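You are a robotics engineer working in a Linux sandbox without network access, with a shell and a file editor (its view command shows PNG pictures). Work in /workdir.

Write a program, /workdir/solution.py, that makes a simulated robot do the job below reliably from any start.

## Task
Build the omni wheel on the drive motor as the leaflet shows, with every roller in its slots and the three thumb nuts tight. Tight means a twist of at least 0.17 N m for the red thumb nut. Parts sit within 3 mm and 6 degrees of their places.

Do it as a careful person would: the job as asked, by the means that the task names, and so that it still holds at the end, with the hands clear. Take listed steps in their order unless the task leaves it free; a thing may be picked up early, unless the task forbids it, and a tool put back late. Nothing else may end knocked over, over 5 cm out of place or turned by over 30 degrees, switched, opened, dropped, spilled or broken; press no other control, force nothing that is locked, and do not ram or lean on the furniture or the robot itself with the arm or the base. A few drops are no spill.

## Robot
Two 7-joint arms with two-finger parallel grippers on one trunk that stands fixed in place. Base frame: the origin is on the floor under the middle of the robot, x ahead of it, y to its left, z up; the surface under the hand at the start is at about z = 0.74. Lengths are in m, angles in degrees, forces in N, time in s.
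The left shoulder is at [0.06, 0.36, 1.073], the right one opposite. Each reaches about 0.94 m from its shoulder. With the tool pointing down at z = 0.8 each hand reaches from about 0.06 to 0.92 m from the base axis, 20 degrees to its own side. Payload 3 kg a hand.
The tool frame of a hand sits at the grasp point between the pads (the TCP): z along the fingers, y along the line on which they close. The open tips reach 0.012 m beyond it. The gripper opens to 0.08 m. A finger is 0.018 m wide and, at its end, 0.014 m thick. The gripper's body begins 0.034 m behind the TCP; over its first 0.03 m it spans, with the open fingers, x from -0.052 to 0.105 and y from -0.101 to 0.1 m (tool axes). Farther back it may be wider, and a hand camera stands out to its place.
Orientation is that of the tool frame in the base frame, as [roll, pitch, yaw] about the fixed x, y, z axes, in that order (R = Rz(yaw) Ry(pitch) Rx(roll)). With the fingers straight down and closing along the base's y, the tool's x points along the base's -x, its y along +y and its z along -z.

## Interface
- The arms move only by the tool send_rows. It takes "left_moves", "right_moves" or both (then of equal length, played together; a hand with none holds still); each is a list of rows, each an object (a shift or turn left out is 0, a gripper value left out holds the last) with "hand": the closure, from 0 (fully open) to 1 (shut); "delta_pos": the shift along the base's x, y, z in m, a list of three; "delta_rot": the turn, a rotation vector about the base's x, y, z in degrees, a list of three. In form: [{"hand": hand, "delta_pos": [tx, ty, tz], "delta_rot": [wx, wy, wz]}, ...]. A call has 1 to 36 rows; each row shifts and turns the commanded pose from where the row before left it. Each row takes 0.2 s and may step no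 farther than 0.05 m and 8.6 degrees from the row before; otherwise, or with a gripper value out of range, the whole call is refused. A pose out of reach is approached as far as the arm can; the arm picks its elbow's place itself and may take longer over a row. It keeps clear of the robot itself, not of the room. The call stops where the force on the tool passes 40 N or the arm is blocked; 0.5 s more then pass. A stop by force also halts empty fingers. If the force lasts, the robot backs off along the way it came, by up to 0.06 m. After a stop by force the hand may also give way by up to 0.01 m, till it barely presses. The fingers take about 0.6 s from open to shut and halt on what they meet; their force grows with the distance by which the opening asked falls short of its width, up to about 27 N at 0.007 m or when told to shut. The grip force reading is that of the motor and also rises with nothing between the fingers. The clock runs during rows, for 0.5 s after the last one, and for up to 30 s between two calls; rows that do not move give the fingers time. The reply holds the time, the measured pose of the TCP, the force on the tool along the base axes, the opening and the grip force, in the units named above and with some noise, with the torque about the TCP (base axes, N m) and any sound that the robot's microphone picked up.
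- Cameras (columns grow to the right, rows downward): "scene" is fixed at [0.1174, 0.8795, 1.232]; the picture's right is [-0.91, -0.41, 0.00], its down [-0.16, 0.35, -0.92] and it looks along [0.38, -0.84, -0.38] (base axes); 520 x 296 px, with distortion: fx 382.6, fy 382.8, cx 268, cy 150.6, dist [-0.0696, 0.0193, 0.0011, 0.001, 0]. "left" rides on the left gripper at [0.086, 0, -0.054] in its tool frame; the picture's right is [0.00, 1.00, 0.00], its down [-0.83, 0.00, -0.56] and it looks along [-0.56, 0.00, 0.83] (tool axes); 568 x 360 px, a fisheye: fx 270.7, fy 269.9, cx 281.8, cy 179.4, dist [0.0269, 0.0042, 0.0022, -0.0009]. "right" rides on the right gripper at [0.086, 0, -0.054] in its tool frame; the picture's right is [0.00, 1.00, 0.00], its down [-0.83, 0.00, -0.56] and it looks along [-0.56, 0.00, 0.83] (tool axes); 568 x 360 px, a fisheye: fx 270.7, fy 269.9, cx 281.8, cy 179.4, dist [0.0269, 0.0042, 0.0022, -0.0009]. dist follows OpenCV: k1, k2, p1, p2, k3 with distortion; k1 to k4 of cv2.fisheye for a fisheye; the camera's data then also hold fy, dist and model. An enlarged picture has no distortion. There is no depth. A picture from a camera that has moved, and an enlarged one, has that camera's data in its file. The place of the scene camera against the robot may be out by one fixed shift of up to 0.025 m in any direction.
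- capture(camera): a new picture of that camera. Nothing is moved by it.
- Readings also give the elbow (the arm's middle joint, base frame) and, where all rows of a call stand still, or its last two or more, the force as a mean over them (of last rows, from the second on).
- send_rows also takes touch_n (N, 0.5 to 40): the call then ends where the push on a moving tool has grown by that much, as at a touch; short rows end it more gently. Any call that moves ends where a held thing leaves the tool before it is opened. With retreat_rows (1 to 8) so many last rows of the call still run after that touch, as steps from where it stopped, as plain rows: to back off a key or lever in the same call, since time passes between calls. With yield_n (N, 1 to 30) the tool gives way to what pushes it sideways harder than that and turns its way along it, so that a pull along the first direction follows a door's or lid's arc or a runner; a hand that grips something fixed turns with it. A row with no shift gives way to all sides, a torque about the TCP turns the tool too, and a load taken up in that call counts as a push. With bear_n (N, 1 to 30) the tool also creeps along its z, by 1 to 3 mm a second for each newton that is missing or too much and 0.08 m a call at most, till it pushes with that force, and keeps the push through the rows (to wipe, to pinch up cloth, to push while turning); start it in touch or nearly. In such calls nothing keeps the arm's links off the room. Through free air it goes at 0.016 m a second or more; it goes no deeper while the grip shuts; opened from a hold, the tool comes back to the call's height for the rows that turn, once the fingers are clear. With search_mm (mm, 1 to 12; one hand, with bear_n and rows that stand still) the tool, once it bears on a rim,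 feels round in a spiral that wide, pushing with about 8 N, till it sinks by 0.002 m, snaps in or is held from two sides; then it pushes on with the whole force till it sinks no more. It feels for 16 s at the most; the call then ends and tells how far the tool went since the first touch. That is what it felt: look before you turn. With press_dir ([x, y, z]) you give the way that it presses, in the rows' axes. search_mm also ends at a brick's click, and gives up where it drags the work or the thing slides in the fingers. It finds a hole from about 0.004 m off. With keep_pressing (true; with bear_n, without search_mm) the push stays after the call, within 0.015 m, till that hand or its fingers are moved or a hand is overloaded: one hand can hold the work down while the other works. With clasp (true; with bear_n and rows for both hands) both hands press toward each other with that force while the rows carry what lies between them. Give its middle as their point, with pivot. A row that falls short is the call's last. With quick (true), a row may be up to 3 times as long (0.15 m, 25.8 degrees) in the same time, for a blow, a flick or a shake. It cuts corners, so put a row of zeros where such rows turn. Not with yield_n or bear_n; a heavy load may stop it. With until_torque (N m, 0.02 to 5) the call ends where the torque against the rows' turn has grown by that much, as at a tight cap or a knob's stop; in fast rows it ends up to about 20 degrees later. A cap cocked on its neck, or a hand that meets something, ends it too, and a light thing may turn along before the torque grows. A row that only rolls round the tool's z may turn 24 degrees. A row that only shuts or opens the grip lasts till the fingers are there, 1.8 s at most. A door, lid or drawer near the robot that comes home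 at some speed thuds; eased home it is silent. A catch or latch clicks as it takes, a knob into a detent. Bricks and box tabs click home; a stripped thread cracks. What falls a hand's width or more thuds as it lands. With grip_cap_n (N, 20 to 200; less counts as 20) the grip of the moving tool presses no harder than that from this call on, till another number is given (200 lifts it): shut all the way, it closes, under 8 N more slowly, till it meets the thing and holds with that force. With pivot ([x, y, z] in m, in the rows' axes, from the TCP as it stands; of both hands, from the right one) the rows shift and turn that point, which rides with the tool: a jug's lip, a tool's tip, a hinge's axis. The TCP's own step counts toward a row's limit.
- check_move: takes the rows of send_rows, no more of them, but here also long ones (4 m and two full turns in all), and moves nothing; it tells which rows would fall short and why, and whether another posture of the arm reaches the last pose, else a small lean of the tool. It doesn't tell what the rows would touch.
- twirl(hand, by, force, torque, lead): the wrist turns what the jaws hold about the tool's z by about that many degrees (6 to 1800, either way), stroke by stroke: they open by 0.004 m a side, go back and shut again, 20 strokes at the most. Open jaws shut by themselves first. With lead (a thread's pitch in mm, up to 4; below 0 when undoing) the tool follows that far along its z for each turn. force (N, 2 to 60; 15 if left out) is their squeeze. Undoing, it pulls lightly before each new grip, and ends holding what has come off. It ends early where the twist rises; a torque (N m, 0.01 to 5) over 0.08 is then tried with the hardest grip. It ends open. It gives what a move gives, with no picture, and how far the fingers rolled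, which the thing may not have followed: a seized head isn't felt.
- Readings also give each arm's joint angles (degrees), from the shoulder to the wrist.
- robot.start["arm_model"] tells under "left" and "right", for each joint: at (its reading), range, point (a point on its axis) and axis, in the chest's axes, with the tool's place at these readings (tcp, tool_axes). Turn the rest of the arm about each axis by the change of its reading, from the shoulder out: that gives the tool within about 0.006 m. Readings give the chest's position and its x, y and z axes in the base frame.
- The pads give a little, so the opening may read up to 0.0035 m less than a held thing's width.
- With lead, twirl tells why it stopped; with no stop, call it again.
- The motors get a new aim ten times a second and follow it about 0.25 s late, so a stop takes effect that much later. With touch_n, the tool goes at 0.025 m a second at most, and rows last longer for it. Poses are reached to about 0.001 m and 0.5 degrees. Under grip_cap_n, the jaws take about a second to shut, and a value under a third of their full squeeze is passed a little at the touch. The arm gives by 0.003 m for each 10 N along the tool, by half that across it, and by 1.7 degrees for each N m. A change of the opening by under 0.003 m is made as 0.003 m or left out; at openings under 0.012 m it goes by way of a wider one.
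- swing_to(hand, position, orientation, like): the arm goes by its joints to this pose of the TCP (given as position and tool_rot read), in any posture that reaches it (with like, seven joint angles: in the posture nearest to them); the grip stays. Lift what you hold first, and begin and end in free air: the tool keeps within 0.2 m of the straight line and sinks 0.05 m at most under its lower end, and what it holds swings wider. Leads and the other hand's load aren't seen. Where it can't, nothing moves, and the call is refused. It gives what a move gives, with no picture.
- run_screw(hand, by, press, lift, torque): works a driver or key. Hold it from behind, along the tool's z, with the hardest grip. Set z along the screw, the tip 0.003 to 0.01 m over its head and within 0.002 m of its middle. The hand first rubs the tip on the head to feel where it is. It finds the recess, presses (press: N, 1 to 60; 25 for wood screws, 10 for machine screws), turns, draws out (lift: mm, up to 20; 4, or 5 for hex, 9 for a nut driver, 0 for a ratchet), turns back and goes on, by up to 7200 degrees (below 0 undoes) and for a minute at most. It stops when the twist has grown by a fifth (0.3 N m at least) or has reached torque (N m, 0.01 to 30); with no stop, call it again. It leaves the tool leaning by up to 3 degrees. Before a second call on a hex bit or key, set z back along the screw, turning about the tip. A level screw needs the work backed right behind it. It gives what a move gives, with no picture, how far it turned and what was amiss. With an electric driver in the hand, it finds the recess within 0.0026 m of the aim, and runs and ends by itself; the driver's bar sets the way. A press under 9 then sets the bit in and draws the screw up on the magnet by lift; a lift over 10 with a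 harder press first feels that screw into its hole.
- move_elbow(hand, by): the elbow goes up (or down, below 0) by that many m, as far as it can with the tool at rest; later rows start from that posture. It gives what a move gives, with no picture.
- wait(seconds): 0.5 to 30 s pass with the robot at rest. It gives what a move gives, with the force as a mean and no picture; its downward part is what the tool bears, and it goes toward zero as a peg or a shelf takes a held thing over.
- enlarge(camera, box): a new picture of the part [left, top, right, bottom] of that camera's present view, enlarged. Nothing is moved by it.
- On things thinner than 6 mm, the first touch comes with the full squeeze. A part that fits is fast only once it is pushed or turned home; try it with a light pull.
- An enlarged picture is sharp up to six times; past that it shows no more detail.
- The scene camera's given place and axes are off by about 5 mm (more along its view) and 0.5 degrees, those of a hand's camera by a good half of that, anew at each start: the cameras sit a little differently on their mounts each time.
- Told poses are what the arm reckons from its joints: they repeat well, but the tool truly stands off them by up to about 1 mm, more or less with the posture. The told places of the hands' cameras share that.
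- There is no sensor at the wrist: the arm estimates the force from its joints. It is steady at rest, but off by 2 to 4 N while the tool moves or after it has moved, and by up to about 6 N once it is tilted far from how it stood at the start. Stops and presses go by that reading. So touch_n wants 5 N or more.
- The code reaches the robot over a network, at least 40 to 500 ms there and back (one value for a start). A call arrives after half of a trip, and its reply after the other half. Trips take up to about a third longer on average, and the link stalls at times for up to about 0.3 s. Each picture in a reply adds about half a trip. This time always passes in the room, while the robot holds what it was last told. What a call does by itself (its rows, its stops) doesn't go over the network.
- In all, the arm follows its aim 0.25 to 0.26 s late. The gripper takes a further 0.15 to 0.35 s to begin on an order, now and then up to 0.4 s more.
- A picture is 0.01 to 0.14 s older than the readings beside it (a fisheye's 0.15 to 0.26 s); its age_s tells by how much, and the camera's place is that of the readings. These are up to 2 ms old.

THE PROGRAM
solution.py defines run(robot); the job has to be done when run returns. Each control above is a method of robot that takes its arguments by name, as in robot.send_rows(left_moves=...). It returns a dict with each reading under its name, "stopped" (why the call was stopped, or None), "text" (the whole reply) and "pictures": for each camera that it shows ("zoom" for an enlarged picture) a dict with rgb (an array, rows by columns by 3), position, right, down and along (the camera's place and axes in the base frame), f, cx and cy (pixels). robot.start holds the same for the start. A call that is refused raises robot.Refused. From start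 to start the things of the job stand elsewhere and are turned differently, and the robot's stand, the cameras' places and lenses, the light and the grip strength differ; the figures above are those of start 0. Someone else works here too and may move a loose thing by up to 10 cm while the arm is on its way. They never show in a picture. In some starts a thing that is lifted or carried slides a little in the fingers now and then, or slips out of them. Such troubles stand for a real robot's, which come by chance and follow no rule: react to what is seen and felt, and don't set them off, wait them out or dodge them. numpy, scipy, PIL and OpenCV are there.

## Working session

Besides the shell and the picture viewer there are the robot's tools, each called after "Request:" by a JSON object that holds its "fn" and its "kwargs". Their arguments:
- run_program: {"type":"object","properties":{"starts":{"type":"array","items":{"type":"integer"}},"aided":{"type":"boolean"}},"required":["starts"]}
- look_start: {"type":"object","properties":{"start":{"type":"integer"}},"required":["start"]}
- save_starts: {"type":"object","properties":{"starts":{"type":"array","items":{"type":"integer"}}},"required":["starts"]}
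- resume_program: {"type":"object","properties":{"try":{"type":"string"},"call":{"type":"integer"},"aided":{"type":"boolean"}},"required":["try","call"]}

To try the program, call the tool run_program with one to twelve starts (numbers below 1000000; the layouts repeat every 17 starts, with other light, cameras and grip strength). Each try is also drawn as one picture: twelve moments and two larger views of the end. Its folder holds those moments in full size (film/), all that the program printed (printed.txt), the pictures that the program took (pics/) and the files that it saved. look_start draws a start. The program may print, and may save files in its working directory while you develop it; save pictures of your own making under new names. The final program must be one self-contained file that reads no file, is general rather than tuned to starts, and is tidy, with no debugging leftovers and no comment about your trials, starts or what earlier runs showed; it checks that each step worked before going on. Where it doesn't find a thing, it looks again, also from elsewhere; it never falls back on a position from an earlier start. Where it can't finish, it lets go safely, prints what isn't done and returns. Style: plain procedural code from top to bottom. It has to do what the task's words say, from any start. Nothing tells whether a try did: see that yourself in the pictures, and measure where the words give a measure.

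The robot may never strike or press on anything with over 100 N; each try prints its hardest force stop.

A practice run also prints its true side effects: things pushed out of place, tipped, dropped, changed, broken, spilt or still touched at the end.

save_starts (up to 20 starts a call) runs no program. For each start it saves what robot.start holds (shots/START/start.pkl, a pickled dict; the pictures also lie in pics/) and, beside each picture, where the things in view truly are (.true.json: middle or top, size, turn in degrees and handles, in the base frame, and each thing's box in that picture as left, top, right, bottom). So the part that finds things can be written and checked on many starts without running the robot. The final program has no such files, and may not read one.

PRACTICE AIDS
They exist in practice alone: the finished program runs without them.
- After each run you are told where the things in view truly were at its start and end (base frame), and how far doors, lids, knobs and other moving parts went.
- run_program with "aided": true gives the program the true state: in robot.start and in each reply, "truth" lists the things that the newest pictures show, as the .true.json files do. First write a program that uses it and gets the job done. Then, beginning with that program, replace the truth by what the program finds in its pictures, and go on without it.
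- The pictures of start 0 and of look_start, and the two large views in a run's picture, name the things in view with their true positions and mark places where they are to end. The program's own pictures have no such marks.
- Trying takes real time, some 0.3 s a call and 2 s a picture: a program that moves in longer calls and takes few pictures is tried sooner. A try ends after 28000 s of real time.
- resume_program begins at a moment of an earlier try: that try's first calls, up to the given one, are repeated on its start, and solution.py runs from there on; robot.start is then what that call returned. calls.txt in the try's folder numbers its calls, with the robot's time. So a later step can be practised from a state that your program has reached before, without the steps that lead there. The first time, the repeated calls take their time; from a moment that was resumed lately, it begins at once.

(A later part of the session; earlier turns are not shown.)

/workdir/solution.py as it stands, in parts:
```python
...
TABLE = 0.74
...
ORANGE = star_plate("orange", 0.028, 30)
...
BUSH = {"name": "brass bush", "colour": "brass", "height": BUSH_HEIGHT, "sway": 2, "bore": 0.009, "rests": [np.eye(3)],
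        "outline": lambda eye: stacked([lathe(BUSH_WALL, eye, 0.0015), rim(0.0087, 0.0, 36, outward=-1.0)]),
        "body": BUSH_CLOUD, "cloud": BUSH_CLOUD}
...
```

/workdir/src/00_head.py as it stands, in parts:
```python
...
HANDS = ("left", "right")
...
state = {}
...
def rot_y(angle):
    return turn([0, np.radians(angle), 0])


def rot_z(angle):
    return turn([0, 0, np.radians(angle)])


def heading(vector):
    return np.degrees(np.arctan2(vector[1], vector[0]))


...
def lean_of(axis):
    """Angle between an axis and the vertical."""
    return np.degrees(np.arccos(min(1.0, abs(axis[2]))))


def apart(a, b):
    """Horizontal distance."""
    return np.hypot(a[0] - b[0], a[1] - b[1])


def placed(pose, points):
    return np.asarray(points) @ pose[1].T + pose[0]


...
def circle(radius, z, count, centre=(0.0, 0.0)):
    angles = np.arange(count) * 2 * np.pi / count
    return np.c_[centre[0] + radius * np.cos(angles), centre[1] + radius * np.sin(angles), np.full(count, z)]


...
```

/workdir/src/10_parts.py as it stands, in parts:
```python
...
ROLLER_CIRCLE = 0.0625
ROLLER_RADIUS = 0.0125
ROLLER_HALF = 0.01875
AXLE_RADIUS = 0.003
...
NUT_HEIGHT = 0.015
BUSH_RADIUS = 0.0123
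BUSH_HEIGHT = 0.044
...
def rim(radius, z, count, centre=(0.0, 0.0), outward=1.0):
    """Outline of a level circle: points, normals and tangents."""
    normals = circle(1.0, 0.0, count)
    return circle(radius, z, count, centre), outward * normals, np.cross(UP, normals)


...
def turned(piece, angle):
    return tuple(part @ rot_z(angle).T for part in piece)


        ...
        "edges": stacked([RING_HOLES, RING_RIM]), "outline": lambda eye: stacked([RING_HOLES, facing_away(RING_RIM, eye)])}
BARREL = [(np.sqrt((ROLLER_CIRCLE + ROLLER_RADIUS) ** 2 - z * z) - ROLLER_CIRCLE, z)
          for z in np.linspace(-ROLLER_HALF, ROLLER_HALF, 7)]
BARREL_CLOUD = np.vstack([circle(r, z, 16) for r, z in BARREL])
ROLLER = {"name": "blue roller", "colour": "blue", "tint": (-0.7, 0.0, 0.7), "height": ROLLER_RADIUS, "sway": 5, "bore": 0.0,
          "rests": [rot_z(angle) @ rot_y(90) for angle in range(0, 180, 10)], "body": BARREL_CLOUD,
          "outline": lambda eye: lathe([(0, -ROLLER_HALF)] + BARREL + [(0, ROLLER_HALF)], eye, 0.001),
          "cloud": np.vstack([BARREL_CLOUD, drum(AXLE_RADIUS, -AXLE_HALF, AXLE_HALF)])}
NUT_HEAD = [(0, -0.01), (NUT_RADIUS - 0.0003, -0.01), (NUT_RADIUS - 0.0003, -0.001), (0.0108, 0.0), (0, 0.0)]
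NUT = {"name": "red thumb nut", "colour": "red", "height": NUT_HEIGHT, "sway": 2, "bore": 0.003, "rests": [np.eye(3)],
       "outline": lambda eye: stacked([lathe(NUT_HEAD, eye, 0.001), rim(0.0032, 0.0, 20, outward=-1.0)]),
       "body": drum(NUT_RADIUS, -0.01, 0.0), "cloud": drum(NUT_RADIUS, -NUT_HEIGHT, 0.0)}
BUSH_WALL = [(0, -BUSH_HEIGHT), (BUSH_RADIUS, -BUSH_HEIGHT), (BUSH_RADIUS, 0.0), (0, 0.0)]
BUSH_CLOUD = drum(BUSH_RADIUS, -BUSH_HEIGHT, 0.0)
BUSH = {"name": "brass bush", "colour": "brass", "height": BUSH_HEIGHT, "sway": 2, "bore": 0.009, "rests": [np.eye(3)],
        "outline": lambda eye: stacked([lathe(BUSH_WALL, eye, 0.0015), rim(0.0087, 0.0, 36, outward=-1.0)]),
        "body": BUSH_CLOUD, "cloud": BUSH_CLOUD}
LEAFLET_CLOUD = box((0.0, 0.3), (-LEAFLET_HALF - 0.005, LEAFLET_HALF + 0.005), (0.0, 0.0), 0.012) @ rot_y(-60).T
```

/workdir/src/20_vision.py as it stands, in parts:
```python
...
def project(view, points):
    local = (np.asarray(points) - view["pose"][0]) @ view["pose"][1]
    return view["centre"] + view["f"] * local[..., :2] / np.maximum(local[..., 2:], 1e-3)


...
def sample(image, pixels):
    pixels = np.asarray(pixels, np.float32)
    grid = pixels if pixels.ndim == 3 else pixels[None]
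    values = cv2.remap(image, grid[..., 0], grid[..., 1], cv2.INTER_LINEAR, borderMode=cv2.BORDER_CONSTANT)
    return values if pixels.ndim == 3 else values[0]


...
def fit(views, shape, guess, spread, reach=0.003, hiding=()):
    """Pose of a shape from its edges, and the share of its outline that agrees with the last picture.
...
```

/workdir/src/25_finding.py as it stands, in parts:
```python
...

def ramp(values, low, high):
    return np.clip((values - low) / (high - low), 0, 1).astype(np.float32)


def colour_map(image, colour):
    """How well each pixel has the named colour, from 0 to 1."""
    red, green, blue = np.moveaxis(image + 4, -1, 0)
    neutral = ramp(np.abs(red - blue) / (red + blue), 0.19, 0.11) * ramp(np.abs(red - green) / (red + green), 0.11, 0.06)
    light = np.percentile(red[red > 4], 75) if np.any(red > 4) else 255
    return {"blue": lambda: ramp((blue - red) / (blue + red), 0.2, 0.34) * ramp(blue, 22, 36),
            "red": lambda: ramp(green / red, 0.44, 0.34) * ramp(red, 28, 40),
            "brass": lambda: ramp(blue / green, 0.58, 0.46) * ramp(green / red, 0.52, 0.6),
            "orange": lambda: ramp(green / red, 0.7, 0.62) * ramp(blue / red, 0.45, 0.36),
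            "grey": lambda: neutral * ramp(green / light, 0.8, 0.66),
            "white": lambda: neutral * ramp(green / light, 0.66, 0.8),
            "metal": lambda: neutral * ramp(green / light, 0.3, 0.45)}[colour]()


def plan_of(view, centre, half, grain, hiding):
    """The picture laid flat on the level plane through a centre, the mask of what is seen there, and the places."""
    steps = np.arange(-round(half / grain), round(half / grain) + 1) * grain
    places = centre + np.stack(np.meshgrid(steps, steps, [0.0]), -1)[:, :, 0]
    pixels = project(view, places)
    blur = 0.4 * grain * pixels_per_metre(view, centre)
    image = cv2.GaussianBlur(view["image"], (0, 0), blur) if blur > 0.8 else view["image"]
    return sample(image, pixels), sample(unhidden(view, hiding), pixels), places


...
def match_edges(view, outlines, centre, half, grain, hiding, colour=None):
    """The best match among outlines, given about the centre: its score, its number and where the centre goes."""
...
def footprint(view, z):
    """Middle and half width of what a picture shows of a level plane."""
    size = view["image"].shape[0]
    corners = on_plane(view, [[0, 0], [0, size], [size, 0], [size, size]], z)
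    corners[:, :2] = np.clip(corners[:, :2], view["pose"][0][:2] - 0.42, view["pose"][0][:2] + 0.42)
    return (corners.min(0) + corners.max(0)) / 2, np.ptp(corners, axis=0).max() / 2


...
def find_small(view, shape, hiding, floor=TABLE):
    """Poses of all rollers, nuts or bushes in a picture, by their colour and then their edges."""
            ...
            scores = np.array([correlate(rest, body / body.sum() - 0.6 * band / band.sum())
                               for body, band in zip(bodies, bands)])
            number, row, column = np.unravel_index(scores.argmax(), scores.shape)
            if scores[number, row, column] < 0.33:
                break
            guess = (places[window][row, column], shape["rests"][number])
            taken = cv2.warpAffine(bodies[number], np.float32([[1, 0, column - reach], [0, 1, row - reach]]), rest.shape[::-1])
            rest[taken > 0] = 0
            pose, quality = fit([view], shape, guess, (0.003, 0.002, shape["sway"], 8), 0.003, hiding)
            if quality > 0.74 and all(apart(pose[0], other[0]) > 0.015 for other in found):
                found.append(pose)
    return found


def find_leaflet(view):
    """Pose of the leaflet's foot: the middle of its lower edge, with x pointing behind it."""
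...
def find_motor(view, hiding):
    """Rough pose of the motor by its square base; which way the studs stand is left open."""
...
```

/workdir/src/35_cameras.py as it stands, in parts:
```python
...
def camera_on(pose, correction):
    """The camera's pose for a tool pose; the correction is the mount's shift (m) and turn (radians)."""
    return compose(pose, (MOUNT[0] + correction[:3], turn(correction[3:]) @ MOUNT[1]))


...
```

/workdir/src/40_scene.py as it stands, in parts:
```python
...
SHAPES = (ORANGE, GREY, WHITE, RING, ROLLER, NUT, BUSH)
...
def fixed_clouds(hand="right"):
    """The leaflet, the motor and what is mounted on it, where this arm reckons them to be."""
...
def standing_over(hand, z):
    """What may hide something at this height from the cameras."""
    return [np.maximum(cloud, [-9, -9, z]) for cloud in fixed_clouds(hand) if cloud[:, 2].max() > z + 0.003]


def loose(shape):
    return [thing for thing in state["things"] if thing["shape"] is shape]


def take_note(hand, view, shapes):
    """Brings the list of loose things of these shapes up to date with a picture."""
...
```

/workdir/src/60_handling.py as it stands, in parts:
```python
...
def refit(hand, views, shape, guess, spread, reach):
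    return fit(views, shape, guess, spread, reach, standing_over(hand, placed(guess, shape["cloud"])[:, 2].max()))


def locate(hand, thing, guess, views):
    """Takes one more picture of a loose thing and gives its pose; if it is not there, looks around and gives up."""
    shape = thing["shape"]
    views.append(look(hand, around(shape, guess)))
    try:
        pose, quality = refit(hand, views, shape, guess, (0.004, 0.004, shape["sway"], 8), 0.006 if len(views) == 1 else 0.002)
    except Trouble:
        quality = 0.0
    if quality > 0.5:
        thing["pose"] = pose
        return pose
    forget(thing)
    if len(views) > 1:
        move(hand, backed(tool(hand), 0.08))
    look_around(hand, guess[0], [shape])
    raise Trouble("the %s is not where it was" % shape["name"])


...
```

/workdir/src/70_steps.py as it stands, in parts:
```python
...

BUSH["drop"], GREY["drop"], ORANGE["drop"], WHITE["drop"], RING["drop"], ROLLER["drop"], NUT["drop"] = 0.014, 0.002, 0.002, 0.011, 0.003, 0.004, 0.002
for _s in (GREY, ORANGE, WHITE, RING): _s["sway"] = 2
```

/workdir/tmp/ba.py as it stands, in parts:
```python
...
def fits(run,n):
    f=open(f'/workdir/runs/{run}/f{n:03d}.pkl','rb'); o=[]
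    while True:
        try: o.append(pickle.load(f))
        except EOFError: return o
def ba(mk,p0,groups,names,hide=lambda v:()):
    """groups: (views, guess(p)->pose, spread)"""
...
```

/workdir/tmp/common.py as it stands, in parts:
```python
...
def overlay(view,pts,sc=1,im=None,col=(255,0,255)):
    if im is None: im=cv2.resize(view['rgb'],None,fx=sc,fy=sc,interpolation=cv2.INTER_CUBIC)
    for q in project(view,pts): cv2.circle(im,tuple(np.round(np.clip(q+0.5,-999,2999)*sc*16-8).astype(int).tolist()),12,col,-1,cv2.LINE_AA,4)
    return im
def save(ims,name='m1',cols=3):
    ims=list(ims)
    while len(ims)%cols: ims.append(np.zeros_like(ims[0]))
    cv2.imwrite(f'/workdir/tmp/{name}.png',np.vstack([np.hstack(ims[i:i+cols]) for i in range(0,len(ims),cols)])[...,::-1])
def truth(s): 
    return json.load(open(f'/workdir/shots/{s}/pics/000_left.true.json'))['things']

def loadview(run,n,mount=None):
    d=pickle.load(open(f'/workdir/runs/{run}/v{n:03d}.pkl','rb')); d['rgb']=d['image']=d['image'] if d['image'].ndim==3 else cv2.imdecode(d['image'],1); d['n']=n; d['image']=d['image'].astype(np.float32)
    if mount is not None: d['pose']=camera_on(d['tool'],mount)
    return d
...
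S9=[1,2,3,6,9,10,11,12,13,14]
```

View /workdir/runs/010_start11/film.png

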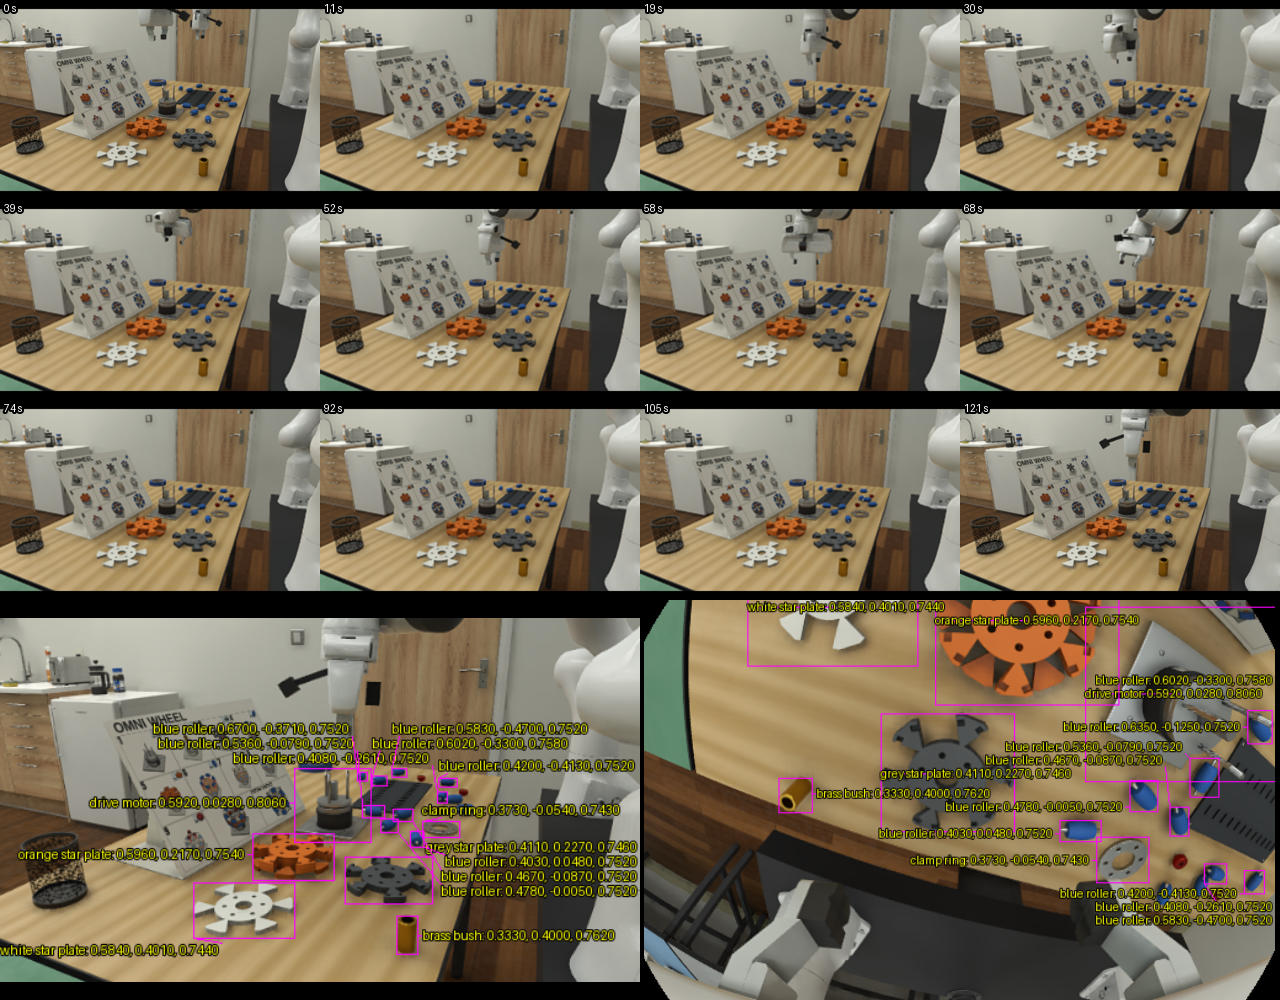

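```bash
cd /workdir && tail -5 runs/010_start11/calls.txt | cut -c1-400; grep -n "hook\|left_joint" runs/010_start11/printed.txt | head -3; ls runs/010_start11 | head -30; du -sh runs/010_start1 runs/010_start2
```

```text
50 105.7 s send_rows
51 107.1 s wait
52 107.5 s enlarge
53 117.0 s swing_to
54 120.4 s swing_to
c0052.pkl
calls.txt
f001.pkl
f002.pkl
f003.pkl
f004.pkl
f005.pkl
f006.pkl
f007.pkl
f008.pkl
film
film.png
log.txt
pics
printed.txt
solution.py
v000.pkl
v001.pkl
v002.pkl
v003.pkl
v004.pkl
v005.pkl
v006.pkl
v007.pkl
v008.pkl
v009.pkl
v010.pkl
v011.pkl
33M	runs/010_start1
38M	runs/010_start2
```

```bash
cd /workdir && cat > tmp/a.py <<'EOF'
exec(open('/workdir/tmp/ba.py').read())
_SH = {s['name']: s for s in SHAPES}
def conv(x):
    if isinstance(x, dict): return {k: conv(v) for k, v in x.items()}
    if isinstance(x, list): return [conv(v) for v in x]
    return _SH[x[1:]] if isinstance(x,str) and x.startswith('@') else x
for n in (9,10):
    v=loadview('010_start2',n); state.update(conv(v['state'])); hand=v['side']; shape=ORANGE
    hiding = standing_over(hand, TABLE + shape["height"]) + fixed_clouds(hand)[:1]
    centre, half = footprint(v, TABLE + shape["height"]); angles = np.arange(0, 60, 3)
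    score, number, place = match_edges(v, [turned(shape["edges"], angle) for angle in angles],centre, half, 0.0014, hiding, shape["colour"])
    pose, quality = fit([v], shape, (place, rot_z(angles[number])), (0.003, 0.003, 1, 3), 0.002, hiding)
    print(score,place,quality,pose[0])
    if n==9: im=overlay(v,placed(pose,shape['edges'][0])); m=(colour_map(v['image'],'orange')[...,None]*np.ones(3)*255).astype(np.uint8)
save([im,m],cols=2)
EOF
python3 tmp/a.py
```

```text
0.013892172 [0.63 0.37 0.77] 0.2914798206278027 [0.63 0.37 0.77]
0.5174738 [0.6  0.36 0.77] 1.0 [0.6  0.36 0.77]
```

View /workdir/tmp/m1.png

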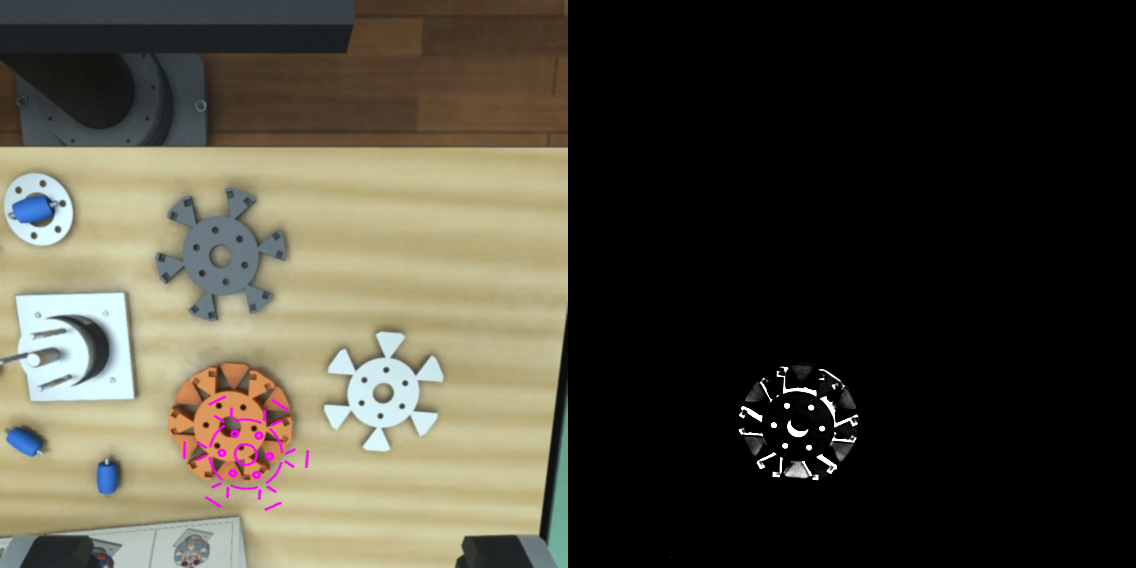

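```bash
cd /workdir && cat > tmp/col.py <<'EOF'
exec(open('/workdir/tmp/ba.py').read())
C=pickle.load(open('/workdir/tmp/cal.pkl','rb'))
rows=[]
for run,s,ns in [(f'009_start{s}',s,(0,1,2)) for s in S9]+[(f'010_start{s}',s,(9,10,11)) for s in (1,2,11)]:
    T=truth(s)
    for n in ns:
        v=loadview(run,n)
        if run<'010': v['pose']=camera_on(v['tool'],C[s,v['side']][0])
        centre,half=footprint(v,TABLE); im,seen,pl=plan_of(v,centre,half,0.005,())
        ok=(seen>0)&(pl[...,0]>0.3)&(pl[...,0]<0.7); w=np.median(im[ok],0)
        o=f"{run[2:]:>10} {v['side'][0]} wood {w.round().astype(int)} g/r {w[1]/w[0]:.2f} b/r {w[2]/w[0]:.2f}"
        for t in T:
            nm=t['name'].split()[0]
            if nm in('orange','white','grey') and n in (0,9) or nm=='clamp' and n in (2,10):
                p=np.array(t.get('middle',t.get('top'))); z={'orange':.028,'white':.008,'grey':.012,'clamp':.007}[nm]
                c=sample(v['image'],project(v,circle(0.021,TABLE+z,24,p))); c=np.median(c,0)
                if c[0]>0: o+=f" | {nm[:2]} {(c/w).round(2)}"
        if n not in (1,11): print(o)
EOF
python3 tmp/col.py
```

```text
Traceback (most recent call last):
  File "/workdir/tmp/col.py", line 16, in <module>
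    c=sample(v['image'],project(v,circle(0.021,TABLE+z,24,p))); c=np.median(c,0)
                                  ~~~~~~^^^^^^^^^^^^^^^^^^^^
  File "sol", line 81, in circle
IndexError: too many indices for array: array is 0-dimensional, but 1 were indexed
```

```bash
cd /workdir && python3 -c "
import json; print(json.load(open('shots/1/pics/000_left.true.json'))['things'][2])"; sed -i "s/p=np.array(t.get('middle',t.get('top')))/p=np.array(next(t[k] for k in t if k.startswith('middle')))/" tmp/col.py; python3 tmp/col.py
```

```text
{'name': 'grey star plate', 'centre': [0.402, 0.346, 0.746], 'size': [0.141, 0.149, 0.012], 'yaw': -81.0, 'tilt': 0, 'foot_top_z': [0.74, 0.752], 'box': [261, -94, 414, 45]}Traceback (most recent call last):
  File "/workdir/tmp/col.py", line 15, in <module>
    p=np.array(next(t[k] for k in t if k.startswith('middle'))); z={'orange':.028,'white':.008,'grey':.012,'clamp':.007}[nm]
               ~~~~^^^^^^^^^^^^^^^^^^^^^^^^^^^^^^^^^^^^^^^^^^^
StopIteration
```

```bash
cd /workdir && sed -i "s/p=np.array(next(t\[k\] for k in t if k.startswith('middle')))/p=np.array(t['centre'])/" tmp/col.py; python3 tmp/col.py
```

```text
  9_start1 l wood [208 178 129] g/r 0.86 b/r 0.62 | gr [0.55 0.67 0.94] | or [1.2  0.81 0.58] | wh [1.17 1.38 1.82]
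  9_start1 r wood [180 141  95] g/r 0.79 b/r 0.53 | cl [1.13 1.35 1.88]
  9_start2 l wood [204 193 149] g/r 0.95 b/r 0.73 | gr [0.57 0.69 0.95] | or [1.15 0.85 0.68] | wh [1.11 1.32 1.71]
  9_start2 r wood [195 157 109] g/r 0.81 b/r 0.56 | cl [1.05 1.28 1.77]
  9_start3 l wood [182 154 122] g/r 0.85 b/r 0.67 | gr [0.52 0.63 0.86] | or [1.21 0.82 0.53] | wh [1.2  1.42 1.8 ]
  9_start3 r wood [187 161 116] g/r 0.86 b/r 0.62 | cl [1.   1.16 1.59]
  9_start6 l wood [195 163 122] g/r 0.84 b/r 0.63 | gr [0.54 0.67 0.91] | or [1.19 0.8  0.53] | wh [1.21 1.45 1.88]
  9_start6 r wood [178 146 101] g/r 0.82 b/r 0.57 | cl [1.29 1.54 2.16]
  9_start9 l wood [193 164 129] g/r 0.85 b/r 0.66 | gr [0.53 0.65 0.9 ] | or [1.22 0.82 0.58] | wh [1.2  1.42 1.82]
  9_start9 r wood [161 141 112] g/r 0.88 b/r 0.69 | cl [1.19 1.4  1.87]
 9_start10 l wood [169 145 103] g/r 0.85 b/r 0.61 | gr [0.49 0.6  0.84] | or [1.2  0.77 0.49] | wh [1.21 1.44 1.88]
 9_start10 r wood [138 116  80] g/r 0.84 b/r 0.58 | cl [1.03 1.25 1.77]
 9_start11 l wood [160 143 109] g/r 0.89 b/r 0.68 | gr [0.53 0.66 0.9 ] | or [1.21 0.8  0.52] | wh [1.26 1.51 1.92]
 9_start11 r wood [160 130  88] g/r 0.81 b/r 0.55 | cl [1.33 1.64 2.33]
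 9_start12 l wood [206 173 126] g/r 0.84 b/r 0.61 | gr [0.53 0.65 0.9 ] | or [1.2  0.82 0.58] | wh [1.19 1.39 1.83]
 9_start12 r wood [185 156 114] g/r 0.84 b/r 0.62 | cl [0.92 1.07 1.44]
 9_start13 l wood [180 148  97] g/r 0.83 b/r 0.54 | gr [0.51 0.61 0.87] | or [1.19 0.77 0.55] | wh [1.21 1.42 1.93]
 9_start13 r wood [172 139  87] g/r 0.81 b/r 0.51 | cl [1.06 1.25 1.78]
 9_start14 l wood [202 161 115] g/r 0.80 b/r 0.57 | gr [0.52 0.63 0.87] | or [1.15 0.82 0.57] | wh [1.15 1.39 1.81]
 9_start14 r wood [207 171 120] g/r 0.83 b/r 0.58 | cl [0.95 1.13 1.56]
  0_start1 l wood [215 184 134] g/r 0.86 b/r 0.62 | gr [0.55 0.66 0.93] | or [1.18 0.8  0.58] | wh [1.16 1.37 1.81]
  0_start1 r wood [165 131  89] g/r 0.79 b/r 0.54 | cl [1.15 1.37 1.9 ]
  0_start2 l wood [190 180 138] g/r 0.95 b/r 0.73 | gr [0.56 0.68 0.94] | or [1.16 0.85 0.67] | wh [1.11 1.32 1.76]
  0_start2 r wood [195 158 111] g/r 0.81 b/r 0.57 | cl [1.06 1.26 1.74]
 0_start11 l wood [157 140 106] g/r 0.89 b/r 0.68 | gr [0.53 0.66 0.9 ] | or [1.21 0.79 0.52] | wh [1.25 1.49 1.92]
 0_start11 r wood [161 130  88] g/r 0.81 b/r 0.54 | cl [1.34 1.67 2.39]
```

```bash
cd /workdir && python3 - <<'EOF'
import re
p='src/10_parts.py'; s=open(p).read()
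s=s.replace("ROLLER_HALF = 0.01875","ROLLER_HALF = 0.019")
s=s.replace("BUSH_RADIUS = 0.0123","BUSH_RADIUS = 0.0124")
s=s.replace("""BARREL = [(np.sqrt((ROLLER_CIRCLE + ROLLER_RADIUS) ** 2 - z * z) - ROLLER_CIRCLE, z)
          for z in np.linspace(-ROLLER_HALF, ROLLER_HALF, 7)]
""","""BARREL = ([(0.0088, -ROLLER_HALF)] + [(ROLLER_RADIUS - 6.7 * z * z, z) for z in np.linspace(-0.0177, 0.0177, 9)]
          + [(0.0088, ROLLER_HALF)])
""")
s=s.replace("BUSH_WALL = [(0, -BUSH_HEIGHT), (BUSH_RADIUS, -BUSH_HEIGHT), (BUSH_RADIUS, 0.0), (0, 0.0)]",
"""BUSH_WALL = [(0, -BUSH_HEIGHT), (0.0118, -BUSH_HEIGHT), (BUSH_RADIUS, 0.0006 - BUSH_HEIGHT), (BUSH_RADIUS, -0.0006),
             (0.0118, 0.0), (0, 0.0)]""")
s=s.replace("rim(0.0087, 0.0, 36, outward=-1.0)","rim(0.00833, 0.0, 36, outward=-1.0)")
open(p,'w').write(s)
p='src/25_finding.py'; s=open(p).read()
s=s.replace('''def colour_map(image, colour):
    """How well each pixel has the named colour, from 0 to 1."""
    red, green, blue = np.moveaxis(image + 4, -1, 0)
    neutral = ramp(np.abs(red - blue) / (red + blue), 0.19, 0.11) * ramp(np.abs(red - green) / (red + green), 0.11, 0.06)
    light = np.percentile(red[red > 4], 75) if np.any(red > 4) else 255
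''','''def balanced(image):
    """The picture with its colours scaled so that the wooden table top has its usual colour."""
    red, green, blue = np.moveaxis(image + 4, -1, 0)
    wood = (np.abs(green / red - 0.87) < 0.13) & (np.abs(blue / green - 0.73) < 0.12) & (red > 90)
    return image * (WOOD / np.median(image[wood], 0)) if wood.mean() > 0.02 else image


def colour_map(image, colour):
    """How well each pixel of a balanced picture has the named colour, from 0 to 1."""
    red, green, blue = np.moveaxis(image + 4, -1, 0)
    neutral = ramp(np.abs(red - blue) / (red + blue), 0.16, 0.1) * ramp(np.abs(red - green) / (red + green), 0.1, 0.06)
    light = WOOD[0]
''')
s=s.replace('"orange": lambda: ramp(green / red, 0.7, 0.62) * ramp(blue / red, 0.45, 0.36)','"orange": lambda: ramp(green / red, 0.74, 0.66) * ramp(blue / red, 0.52, 0.44)')
s=s.replace('''    image = cv2.GaussianBlur(view["image"], (0, 0), blur) if blur > 0.8 else view["image"]
''','''    image = balanced(cv2.GaussianBlur(view["image"], (0, 0), blur) if blur > 0.8 else view["image"])
''')
s=s.replace('''def ramp(values''','''WOOD = np.array([185, 156, 121], np.float32)


def ramp(values''',1)
open(p,'w').write(s)
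EOF
cat > tmp/det2.py <<'EOF'
exec(open('/workdir/tmp/ba.py').read())
import time
C=pickle.load(open('/workdir/tmp/cal.pkl','rb'))
class R: pass
for s in (map(int,sys.argv[1:]) if sys.argv[1:] else S9):
    r=R(); r.start=pickle.load(open(f'/workdir/shots/{s}/start.pkl','rb'))
    state.update(robot=r,reading=r.start,motor={},things=[],built=[],bare=[]); t=time.time()
    V=[loadview(f'009_start{s}',n) for n in (2,0,1)]
    for v in V: v['pose']=camera_on(v['tool'],C[s,v['side']][0])
    state['leaflet']=find_leaflet(V[0]); m=find_motor(V[0],[placed(state['leaflet'],LEAFLET_CLOUD)]); state['motor']={h:C[s,h][1] for h in HANDS}
    for v in V: take_note(v['side'],v,SHAPES)
    print(s,'motor %.0f'%(1000*apart(m[0],C[s,'left'][1][0])),[len(loose(x)) for x in SHAPES],'roller lean',np.array([90-lean_of(t['pose'][1][:,2]) for t in loose(ROLLER)]).round().astype(int),'z',np.array([t['pose'][0][2]*1000-752.5 for t in loose(ROLLER)]).round().astype(int),'%.0fs'%(time.time()-t))
EOF
python3 tmp/det2.py
cat > tmp/a.py <<'EOF'
exec(open('/workdir/tmp/ba.py').read())
for run,n in [('010_start1',k) for k in (22,23,27,29,31)]+[('010_start2',k) for k in (22,26,27,31,33,34,38,40,42)]:
    v=loadview(run,n); name,g,p,q=fits(run,n)[0]
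    a=heading(g[1][:,2]); g=(g[0],rot_z(a)@rot_y(90))
    o=''
    for sway in (0.3,5):
        p,q=fit([v],ROLLER,g,(0.004,0.004,sway,8),0.006); o+=' | q %.2f z %.1f lean %.1f'%(q,p[0][2]*1000-752.5,np.degrees(np.arcsin(p[1][2,2])))
    print(run,n,o)
EOF
python3 tmp/a.py
```

```text
1 motor 4 [1, 1, 1, 1, 12, 3, 1] roller lean [ 3  2  2 12 15  2  2  9  2  5  4  5] z [-3 -2 -3 -1 -2 -2 -4  0 -3 -3 -1 -3] 25s
2 motor 1 [1, 1, 1, 1, 12, 3, 0] roller lean [ 0  0  8 13 11  1  1  2 12  8  6  1] z [-2 -2 -2 -1 -1 -3 -2 -1 -2 -2 -2  0] 21s
3 motor 2 [1, 1, 1, 1, 12, 3, 1] roller lean [ 8 10  7  3  8  1  0  1  5  3 16  0] z [-1 -3 -3 -3 -3 -2 -2 -3 -3 -2 -2 -4] 20s
6 motor 1 [1, 1, 1, 1, 12, 3, 1] roller lean [ 0  4  0  0  1  1  4 15  1  3  6  5] z [-2 -3 -3 -2 -1 -2 -2 -2 -2  0 -2 -2] 17s
9 motor 2 [1, 1, 1, 1, 12, 3, 1] roller lean [ 2 10  2  9  0  9  4  0  5  0 11  6] z [-2 -1 -3 -2 -1 -1 -2 -3 -1 -3  0 -2] 15s
10 motor 2 [1, 1, 1, 1, 12, 3, 1] roller lean [ 1 12  8  1  1  3  2  2  8  9 12  5] z [-2 -3 -3 -2 -2 -4 -3 -2 -2 -2 -1 -2] 16s
11 motor 4 [1, 1, 1, 1, 12, 3, 0] roller lean [2 2 1 0 0 0 2 0 1 8 9 1] z [-3 -2 -4 -3 -2 -2 -4 -3 -3 -1 -1 -2] 17s
12 motor 2 [1, 1, 1, 1, 12, 3, 1] roller lean [ 7  2  3  2 16  5 11  3  1  3 12  4] z [-3 -2  0 -5 -1 -2 -2 -2 -2 -2 -2  0] 22s
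13 motor 3 [1, 1, 1, 1, 12, 3, 1] roller lean [ 5  1  4  1 12  5  1  8  8 10  4  4] z [-3 -4 -2 -2 -3 -3 -2 -3 -1 -1 -1 -2] 18s
14 motor 2 [1, 1, 1, 1, 12, 3, 1] roller lean [ 5  2  2  7 11  0  2  1  1  7 13 11] z [-3  0 -2 -3 -3 -3 -2 -2 -3 -3 -2  0] 21s
010_start1 22  | q 0.96 z 6.0 lean -0.4 | q 0.98 z 6.0 lean -0.7
010_start1 23  | q 0.96 z 6.6 lean -0.2 | q 0.95 z 6.5 lean -0.4
010_start1 27  | q 0.98 z 0.3 lean 0.2 | q 0.98 z 0.3 lean 0.3
010_start1 29  | q 0.99 z 0.0 lean 0.1 | q 0.99 z 0.0 lean 0.3
010_start1 31  | q 0.98 z -0.2 lean 0.2 | q 0.98 z -0.2 lean 0.4
010_start2 22  | q 0.98 z -0.7 lean -0.1 | q 0.98 z -0.7 lean -0.3
010_start2 26  | q 0.98 z -0.6 lean -0.2 | q 0.98 z -0.6 lean -0.4
010_start2 27  | q 0.99 z -0.4 lean -0.1 | q 1.00 z -0.4 lean -0.1
010_start2 31  | q 0.98 z -0.6 lean 0.0 | q 0.98 z -0.6 lean -0.9
010_start2 33  | q 0.94 z 5.4 lean -0.0 | q 0.95 z 5.3 lean -0.0
010_start2 34  | q 0.93 z 5.1 lean -0.0 | q 0.92 z 5.1 lean -0.1
010_start2 38  | q 0.99 z -0.5 lean 0.1 | q 1.00 z -0.5 lean 0.3
010_start2 40  | q 0.98 z -0.5 lean 0.1 | q 0.98 z -0.5 lean 0.2
010_start2 42  | q 0.97 z 5.5 lean 0.1 | q 0.97 z 5.5 lean 0.1
```

```bash
cd /workdir && sed -i 's/fit(\[view\], shape, guess, (0.003, 0.002, shape\["sway"\], 8), 0.003, hiding)/fit([view], shape, guess, (0.003, 0.0005, 0.3, 8), 0.003, hiding)/' src/25_finding.py && cat > tmp/a.py <<'EOF'
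exec(open('/workdir/tmp/ba.py').read())
C=pickle.load(open('/workdir/tmp/cal.pkl','rb'))
ims=[]
for s in S9:
    p=np.array([t for t in truth(s) if 'bush' in t['name']][0]['centre']); p[2]=TABLE+0.044
    V=[loadview(f'009_start{s}',n) for n in (0,1,2)]
    for v in V: v['pose']=camera_on(v['tool'],C[s,v['side']][0])
    v=min(V,key=lambda v:apart(v['pose'][0],p))
    im,seen,pl=plan_of(v,p,0.04,0.0005,()); m=colour_map(im,'brass')
    ims.append(np.vstack([np.clip(im,0,255),m[...,None]*np.ones(3)*255]).astype(np.uint8))
    c=sample(balanced(v['image']),project(v,circle(0.0103,p[2],16,p))); c=np.median(c,0)
    pose,q=fit([v],BUSH,(p,np.eye(3)),(0.003,0.0005,0.3,8),0.003)
    print(s,c.round(),'g/r %.2f b/g %.2f'%(c[1]/c[0],c[2]/c[1]),'q %.2f'%q,len(find_small(v,BUSH,())))
save(ims,cols=10)
EOF
python3 tmp/a.py
```

```text
1 [166. 133.  64.] g/r 0.80 b/g 0.48 q 0.92 1
2 [188. 158.  85.] g/r 0.84 b/g 0.54 q 0.88 0
3 [173. 138.  60.] g/r 0.80 b/g 0.44 q 0.95 1
6 [155. 120.  54.] g/r 0.77 b/g 0.45 q 0.92 1
9 [215. 172.  86.] g/r 0.80 b/g 0.50 q 0.99 1
10 [167. 129.  60.] g/r 0.77 b/g 0.47 q 0.95 1
11 [135. 107.  53.] g/r 0.80 b/g 0.49 q 0.64 0
12 [139. 107.  47.] g/r 0.77 b/g 0.44 q 1.00 1
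13 [138. 106.  44.] g/r 0.77 b/g 0.42 q 1.00 1
14 [157. 124.  58.] g/r 0.79 b/g 0.47 q 0.98 1
```

View /workdir/tmp/m1.png

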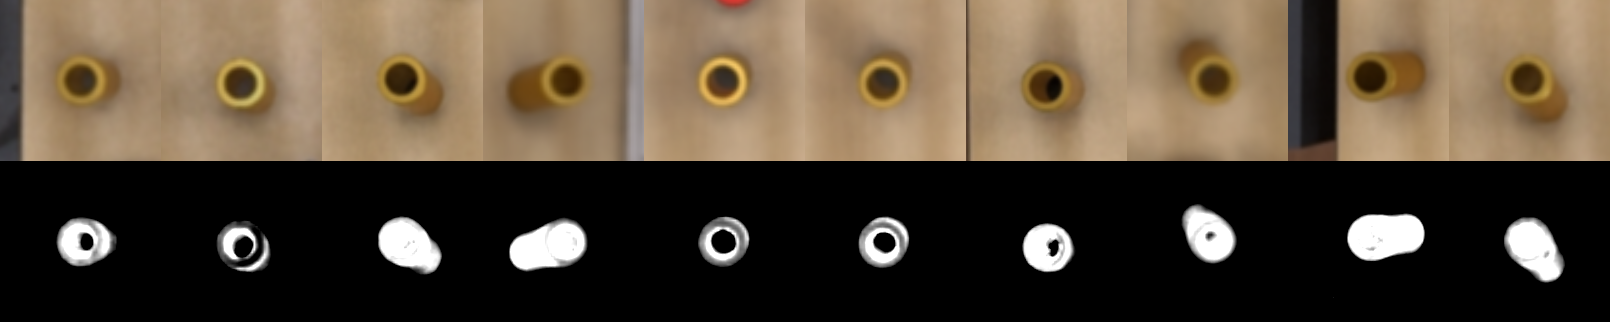

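```bash
cd /workdir && sed -i 's/"brass": lambda: ramp(blue \/ green, 0.58, 0.46)/"brass": lambda: ramp(blue \/ green, 0.65, 0.55)/' src/25_finding.py && python3 tmp/a.py && python3 tmp/det2.py | cut -c1-140
```

```text
1 [166. 133.  64.] g/r 0.80 b/g 0.48 q 0.92 1
2 [188. 158.  85.] g/r 0.84 b/g 0.54 q 0.88 1
3 [173. 138.  60.] g/r 0.80 b/g 0.44 q 0.95 1
6 [155. 120.  54.] g/r 0.77 b/g 0.45 q 0.92 1
9 [215. 172.  86.] g/r 0.80 b/g 0.50 q 0.99 1
10 [167. 129.  60.] g/r 0.77 b/g 0.47 q 0.95 1
11 [135. 107.  53.] g/r 0.80 b/g 0.49 q 0.64 1
12 [139. 107.  47.] g/r 0.77 b/g 0.44 q 1.00 1
13 [138. 106.  44.] g/r 0.77 b/g 0.42 q 1.00 1
14 [157. 124.  58.] g/r 0.79 b/g 0.47 q 0.98 1
1 motor 4 [1, 1, 1, 1, 12, 3, 1] roller lean [0 0 0 0 0 0 0 0 0 0 0 0] z [-1  0 -1 -1 -1 -1 -1 -1 -1 -1  0 -1] 24s
2 motor 1 [1, 1, 1, 1, 12, 3, 1] roller lean [0 0 0 0 0 0 0 0 0 0 0 0] z [-1 -1  0  0  0 -1  0 -1 -1 -1  0  0] 23s
3 motor 2 [1, 1, 1, 1, 12, 3, 1] roller lean [0 0 0 0 0 0 0 0 0 0 0 0] z [-1 -1 -1 -1 -1  0 -1 -1 -1 -1 -1 -1] 19s
6 motor 1 [1, 1, 1, 1, 12, 3, 1] roller lean [0 0 0 0 0 0 0 0 0 0 0 0] z [-1 -1 -1 -1  0 -1  0 -1 -1 -1 -1 -1] 20s
9 motor 2 [1, 1, 1, 1, 12, 3, 1] roller lean [0 0 0 0 0 0 0 0 0 0 0 0] z [-1  0 -1 -1 -1  0 -1 -1 -1 -1 -1 -1] 21s
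10 motor 2 [1, 1, 1, 1, 12, 3, 1] roller lean [0 0 0 0 0 0 0 0 0 0 0 0] z [-1 -1 -1 -1  0 -1 -1  0 -1 -1  0 -1] 25s
11 motor 4 [1, 1, 1, 1, 11, 3, 1] roller lean [0 0 0 0 0 0 0 0 0 0 0] z [-1 -1 -1 -1  0 -1 -1 -1 -1 -1  0] 25s
12 motor 2 [1, 1, 1, 1, 11, 3, 1] roller lean [0 0 0 0 0 0 0 0 0 0 0] z [-1  0 -1  0 -1 -1 -1 -1 -1 -1 -1] 25s
13 motor 3 [1, 1, 1, 1, 12, 3, 1] roller lean [0 0 0 0 0 0 0 0 0 0 0 0] z [-1 -1 -1  0  0 -1  0 -1  0  0 -1 -1] 24s
14 motor 2 [1, 1, 1, 1, 12, 3, 1] roller lean [0 0 0 0 0 0 0 0 0 0 0 0] z [-1  0 -1 -1 -1 -1 -1  0 -1 -1 -1  0] 26s
```

```bash
cd /workdir && sed -i 's/(0.003, 0.0005, 0.3, 8), 0.003, hiding)/(0.003, 0.002, 0.3, 8), 0.003, hiding)/' src/25_finding.py && python3 - <<'EOF'
p='src/60_handling.py'; s=open(p).read()
s=s.replace("refit(hand, views, shape, guess, (0.004","refit(hand, views[-1:], shape, guess, (0.004")
open(p,'w').write(s)
p='src/70_steps.py'; s=open(p).read()
s=s.replace("= 0.014, 0.002, 0.002, 0.011","= 0.032, 0.002, 0.002, 0.011")
open(p,'w').write(s)
p='src/10_parts.py'; s=open(p).read()
s=s.replace('"height": ROLLER_RADIUS, "sway": 5','"height": ROLLER_RADIUS, "sway": 2').replace('"height": NUT_HEIGHT, "sway": 2','"height": NUT_HEIGHT, "sway": 0.5').replace('"height": BUSH_HEIGHT, "sway": 2','"height": BUSH_HEIGHT, "sway": 0.5')
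open(p,'w').write(s)
EOF
./mk.sh dev/hooks.py dev/t1.py; python3 tmp/det2.py 11 12 | cut -c1-60
```

```text
1353 solution.py
11 motor 4 [1, 1, 1, 1, 12, 3, 1] roller lean [0 0 0 0 0 0 0
12 motor 2 [1, 1, 1, 1, 12, 3, 1] roller lean [0 0 0 0 0 0 0
```

Request:
{"fn": "run_program", "kwargs": {"starts": [1,2], "aided": true}}

```text
start 1: the program crashed; ended at 628 s after 436 calls; force stops 0; side effects: none; picture: runs/011_start1/film.png
truly, at the start (base frame, m): drive motor middle [0.611, 0.159, 0.806], turned -90.0 degrees; brass bush middle [0.323, 0.051, 0.762], turned 29.0 degrees; grey star plate middle [0.402, 0.346, 0.746], turned -81.0 degrees; orange star plate middle [0.587, 0.356, 0.754], turned -100.0 degrees; white star plate middle [0.438, 0.573, 0.744], turned 160.0 degrees; clamp ring middle [0.346, 0.138, 0.743], turned 11.0 degrees; blue roller middle [0.46, 0.203, 0.752], turned 131.0 degrees; blue roller middle [0.392, -0.166, 0.752], turned 5.0 degrees; blue roller middle [0.407, 0.024, 0.752], turned 1.0 degrees; blue roller middle [0.349, -0.038, 0.752], turned -11.0 degrees; blue roller middle [0.55, -0.313, 0.752], turned 8.0 degrees; blue roller middle [0.53, -0.039, 0.758], turned -115.0 degrees; blue roller middle [0.486, 0.062, 0.752], turned 51.0 degrees; blue roller middle [0.647, 0.036, 0.752], turned 125.0 degrees; blue roller middle [0.47, 0.132, 0.752], turned 145.0 degrees; blue roller middle [0.351, -0.101, 0.752], turned -144.0 degrees
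truly, at the end (base frame, m): drive motor middle [0.611, 0.159, 0.806], turned -90.0 degrees; brass bush middle [0.611, 0.159, 0.828], turned 4.0 degrees; grey star plate middle [0.611, 0.159, 0.812], turned -89.0 degrees; orange star plate middle [0.611, 0.159, 0.832], turned -149.0 degrees; white star plate middle [0.438, 0.573, 0.744], turned 160.0 degrees; clamp ring middle [0.346, 0.138, 0.743], turned 11.0 degrees; blue roller middle [0.674, 0.16, 0.842], turned 91.0 degrees; blue roller middle [0.548, 0.158, 0.842], turned -89.0 degrees; blue roller middle [0.61, 0.222, 0.814], turned 1.0 degrees; blue roller middle [0.557, 0.127, 0.814], turned -59.0 degrees; blue roller middle [0.644, 0.106, 0.842], turned 31.0 degrees; blue roller middle [0.666, 0.128, 0.814], turned -119.0 degrees; blue roller middle [0.486, 0.062, 0.752], turned 51.0 degrees; blue roller middle [0.647, 0.036, 0.752], turned 125.0 degrees; blue roller middle [0.611, 0.096, 0.814], turned -179.0 degrees; blue roller middle [0.665, 0.191, 0.814], turned -59.0 degrees
Traceback (most recent call last):
  File "solution.py", line 1352, in run
    n=attempt(put_on,ROLLER,[roller_seats(plate)[k] for k in free],0.016)[2]; free.pop(n); checkpoint('roller')
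      ~~~~~~~^^^^^^^^^^^^^^^^^^^^^^^^^^^^^^^^^^^^^^^^^^^^^^^^^^^^^^^^^^^^
  File "solution.py", line 1335, in attempt
    raise Trouble('gave up')
<run_path>.Trouble: gave up

start 2: the program crashed; ended at 708 s after 435 calls; force stops 0; side effects: none; picture: runs/011_start2/film.png
truly, at the start (base frame, m): drive motor middle [0.506, 0.169, 0.806], turned -89.0 degrees; brass bush middle [0.358, -0.004, 0.762], turned -147.0 degrees; grey star plate middle [0.4, 0.346, 0.746], turned 10.0 degrees; orange star plate middle [0.599, 0.354, 0.754], turned -94.0 degrees; white star plate middle [0.562, 0.541, 0.744], turned -5.0 degrees; clamp ring middle [0.349, 0.14, 0.743], turned -76.0 degrees; blue roller middle [0.652, -0.011, 0.752], turned -121.0 degrees; blue roller middle [0.67, 0.195, 0.752], turned 176.0 degrees; blue roller middle [0.391, 0.061, 0.752], turned -92.0 degrees; blue roller middle [0.438, -0.306, 0.752], turned -142.0 degrees; blue roller middle [0.691, -0.224, 0.752], turned -71.0 degrees; blue roller middle [0.436, 0.004, 0.752], turned 71.0 degrees; blue roller middle [0.623, 0.096, 0.752], turned 54.0 degrees; blue roller middle [0.346, -0.094, 0.752], turned 65.0 degrees; blue roller middle [0.35, 0.139, 0.755], turned 107.0 degrees; blue roller middle [0.689, -0.012, 0.752], turned -53.0 degrees
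truly, at the end (base frame, m): drive motor middle [0.506, 0.169, 0.806], turned -89.0 degrees; brass bush middle [0.506, 0.169, 0.828], turned -110.0 degrees; grey star plate middle [0.507, 0.169, 0.812], turned -29.0 degrees; orange star plate middle [0.507, 0.169, 0.832], turned -89.0 degrees; white star plate middle [0.562, 0.541, 0.744], turned -5.0 degrees; clamp ring middle [0.349, 0.14, 0.743], turned -76.0 degrees; blue roller middle [0.476, 0.114, 0.842], turned 151.0 degrees; blue roller middle [0.67, 0.195, 0.752], turned 176.0 degrees; blue roller middle [0.562, 0.138, 0.814], turned -119.0 degrees; blue roller middle [0.451, 0.2, 0.814], turned -119.0 degrees; blue roller middle [0.537, 0.224, 0.842], turned -29.0 degrees; blue roller middle [0.539, 0.115, 0.842], turned 31.0 degrees; blue roller middle [0.453, 0.137, 0.814], turned 121.0 degrees; blue roller middle [0.56, 0.202, 0.814], turned 121.0 degrees; blue roller middle [0.35, 0.139, 0.755], turned 107.0 degrees; blue roller middle [0.475, 0.223, 0.842], turned 31.0 degrees
Traceback (most recent call last):
  File "solution.py", line 1352, in run
    n=attempt(put_on,ROLLER,[roller_seats(plate)[k] for k in free],0.016)[2]; free.pop(n); checkpoint('roller')
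      ~~~~~~~^^^^^^^^^^^^^^^^^^^^^^^^^^^^^^^^^^^^^^^^^^^^^^^^^^^^^^^^^^^^
  File "solution.py", line 1335, in attempt
    raise Trouble('gave up')
<run_path>.Trouble: gave up
```

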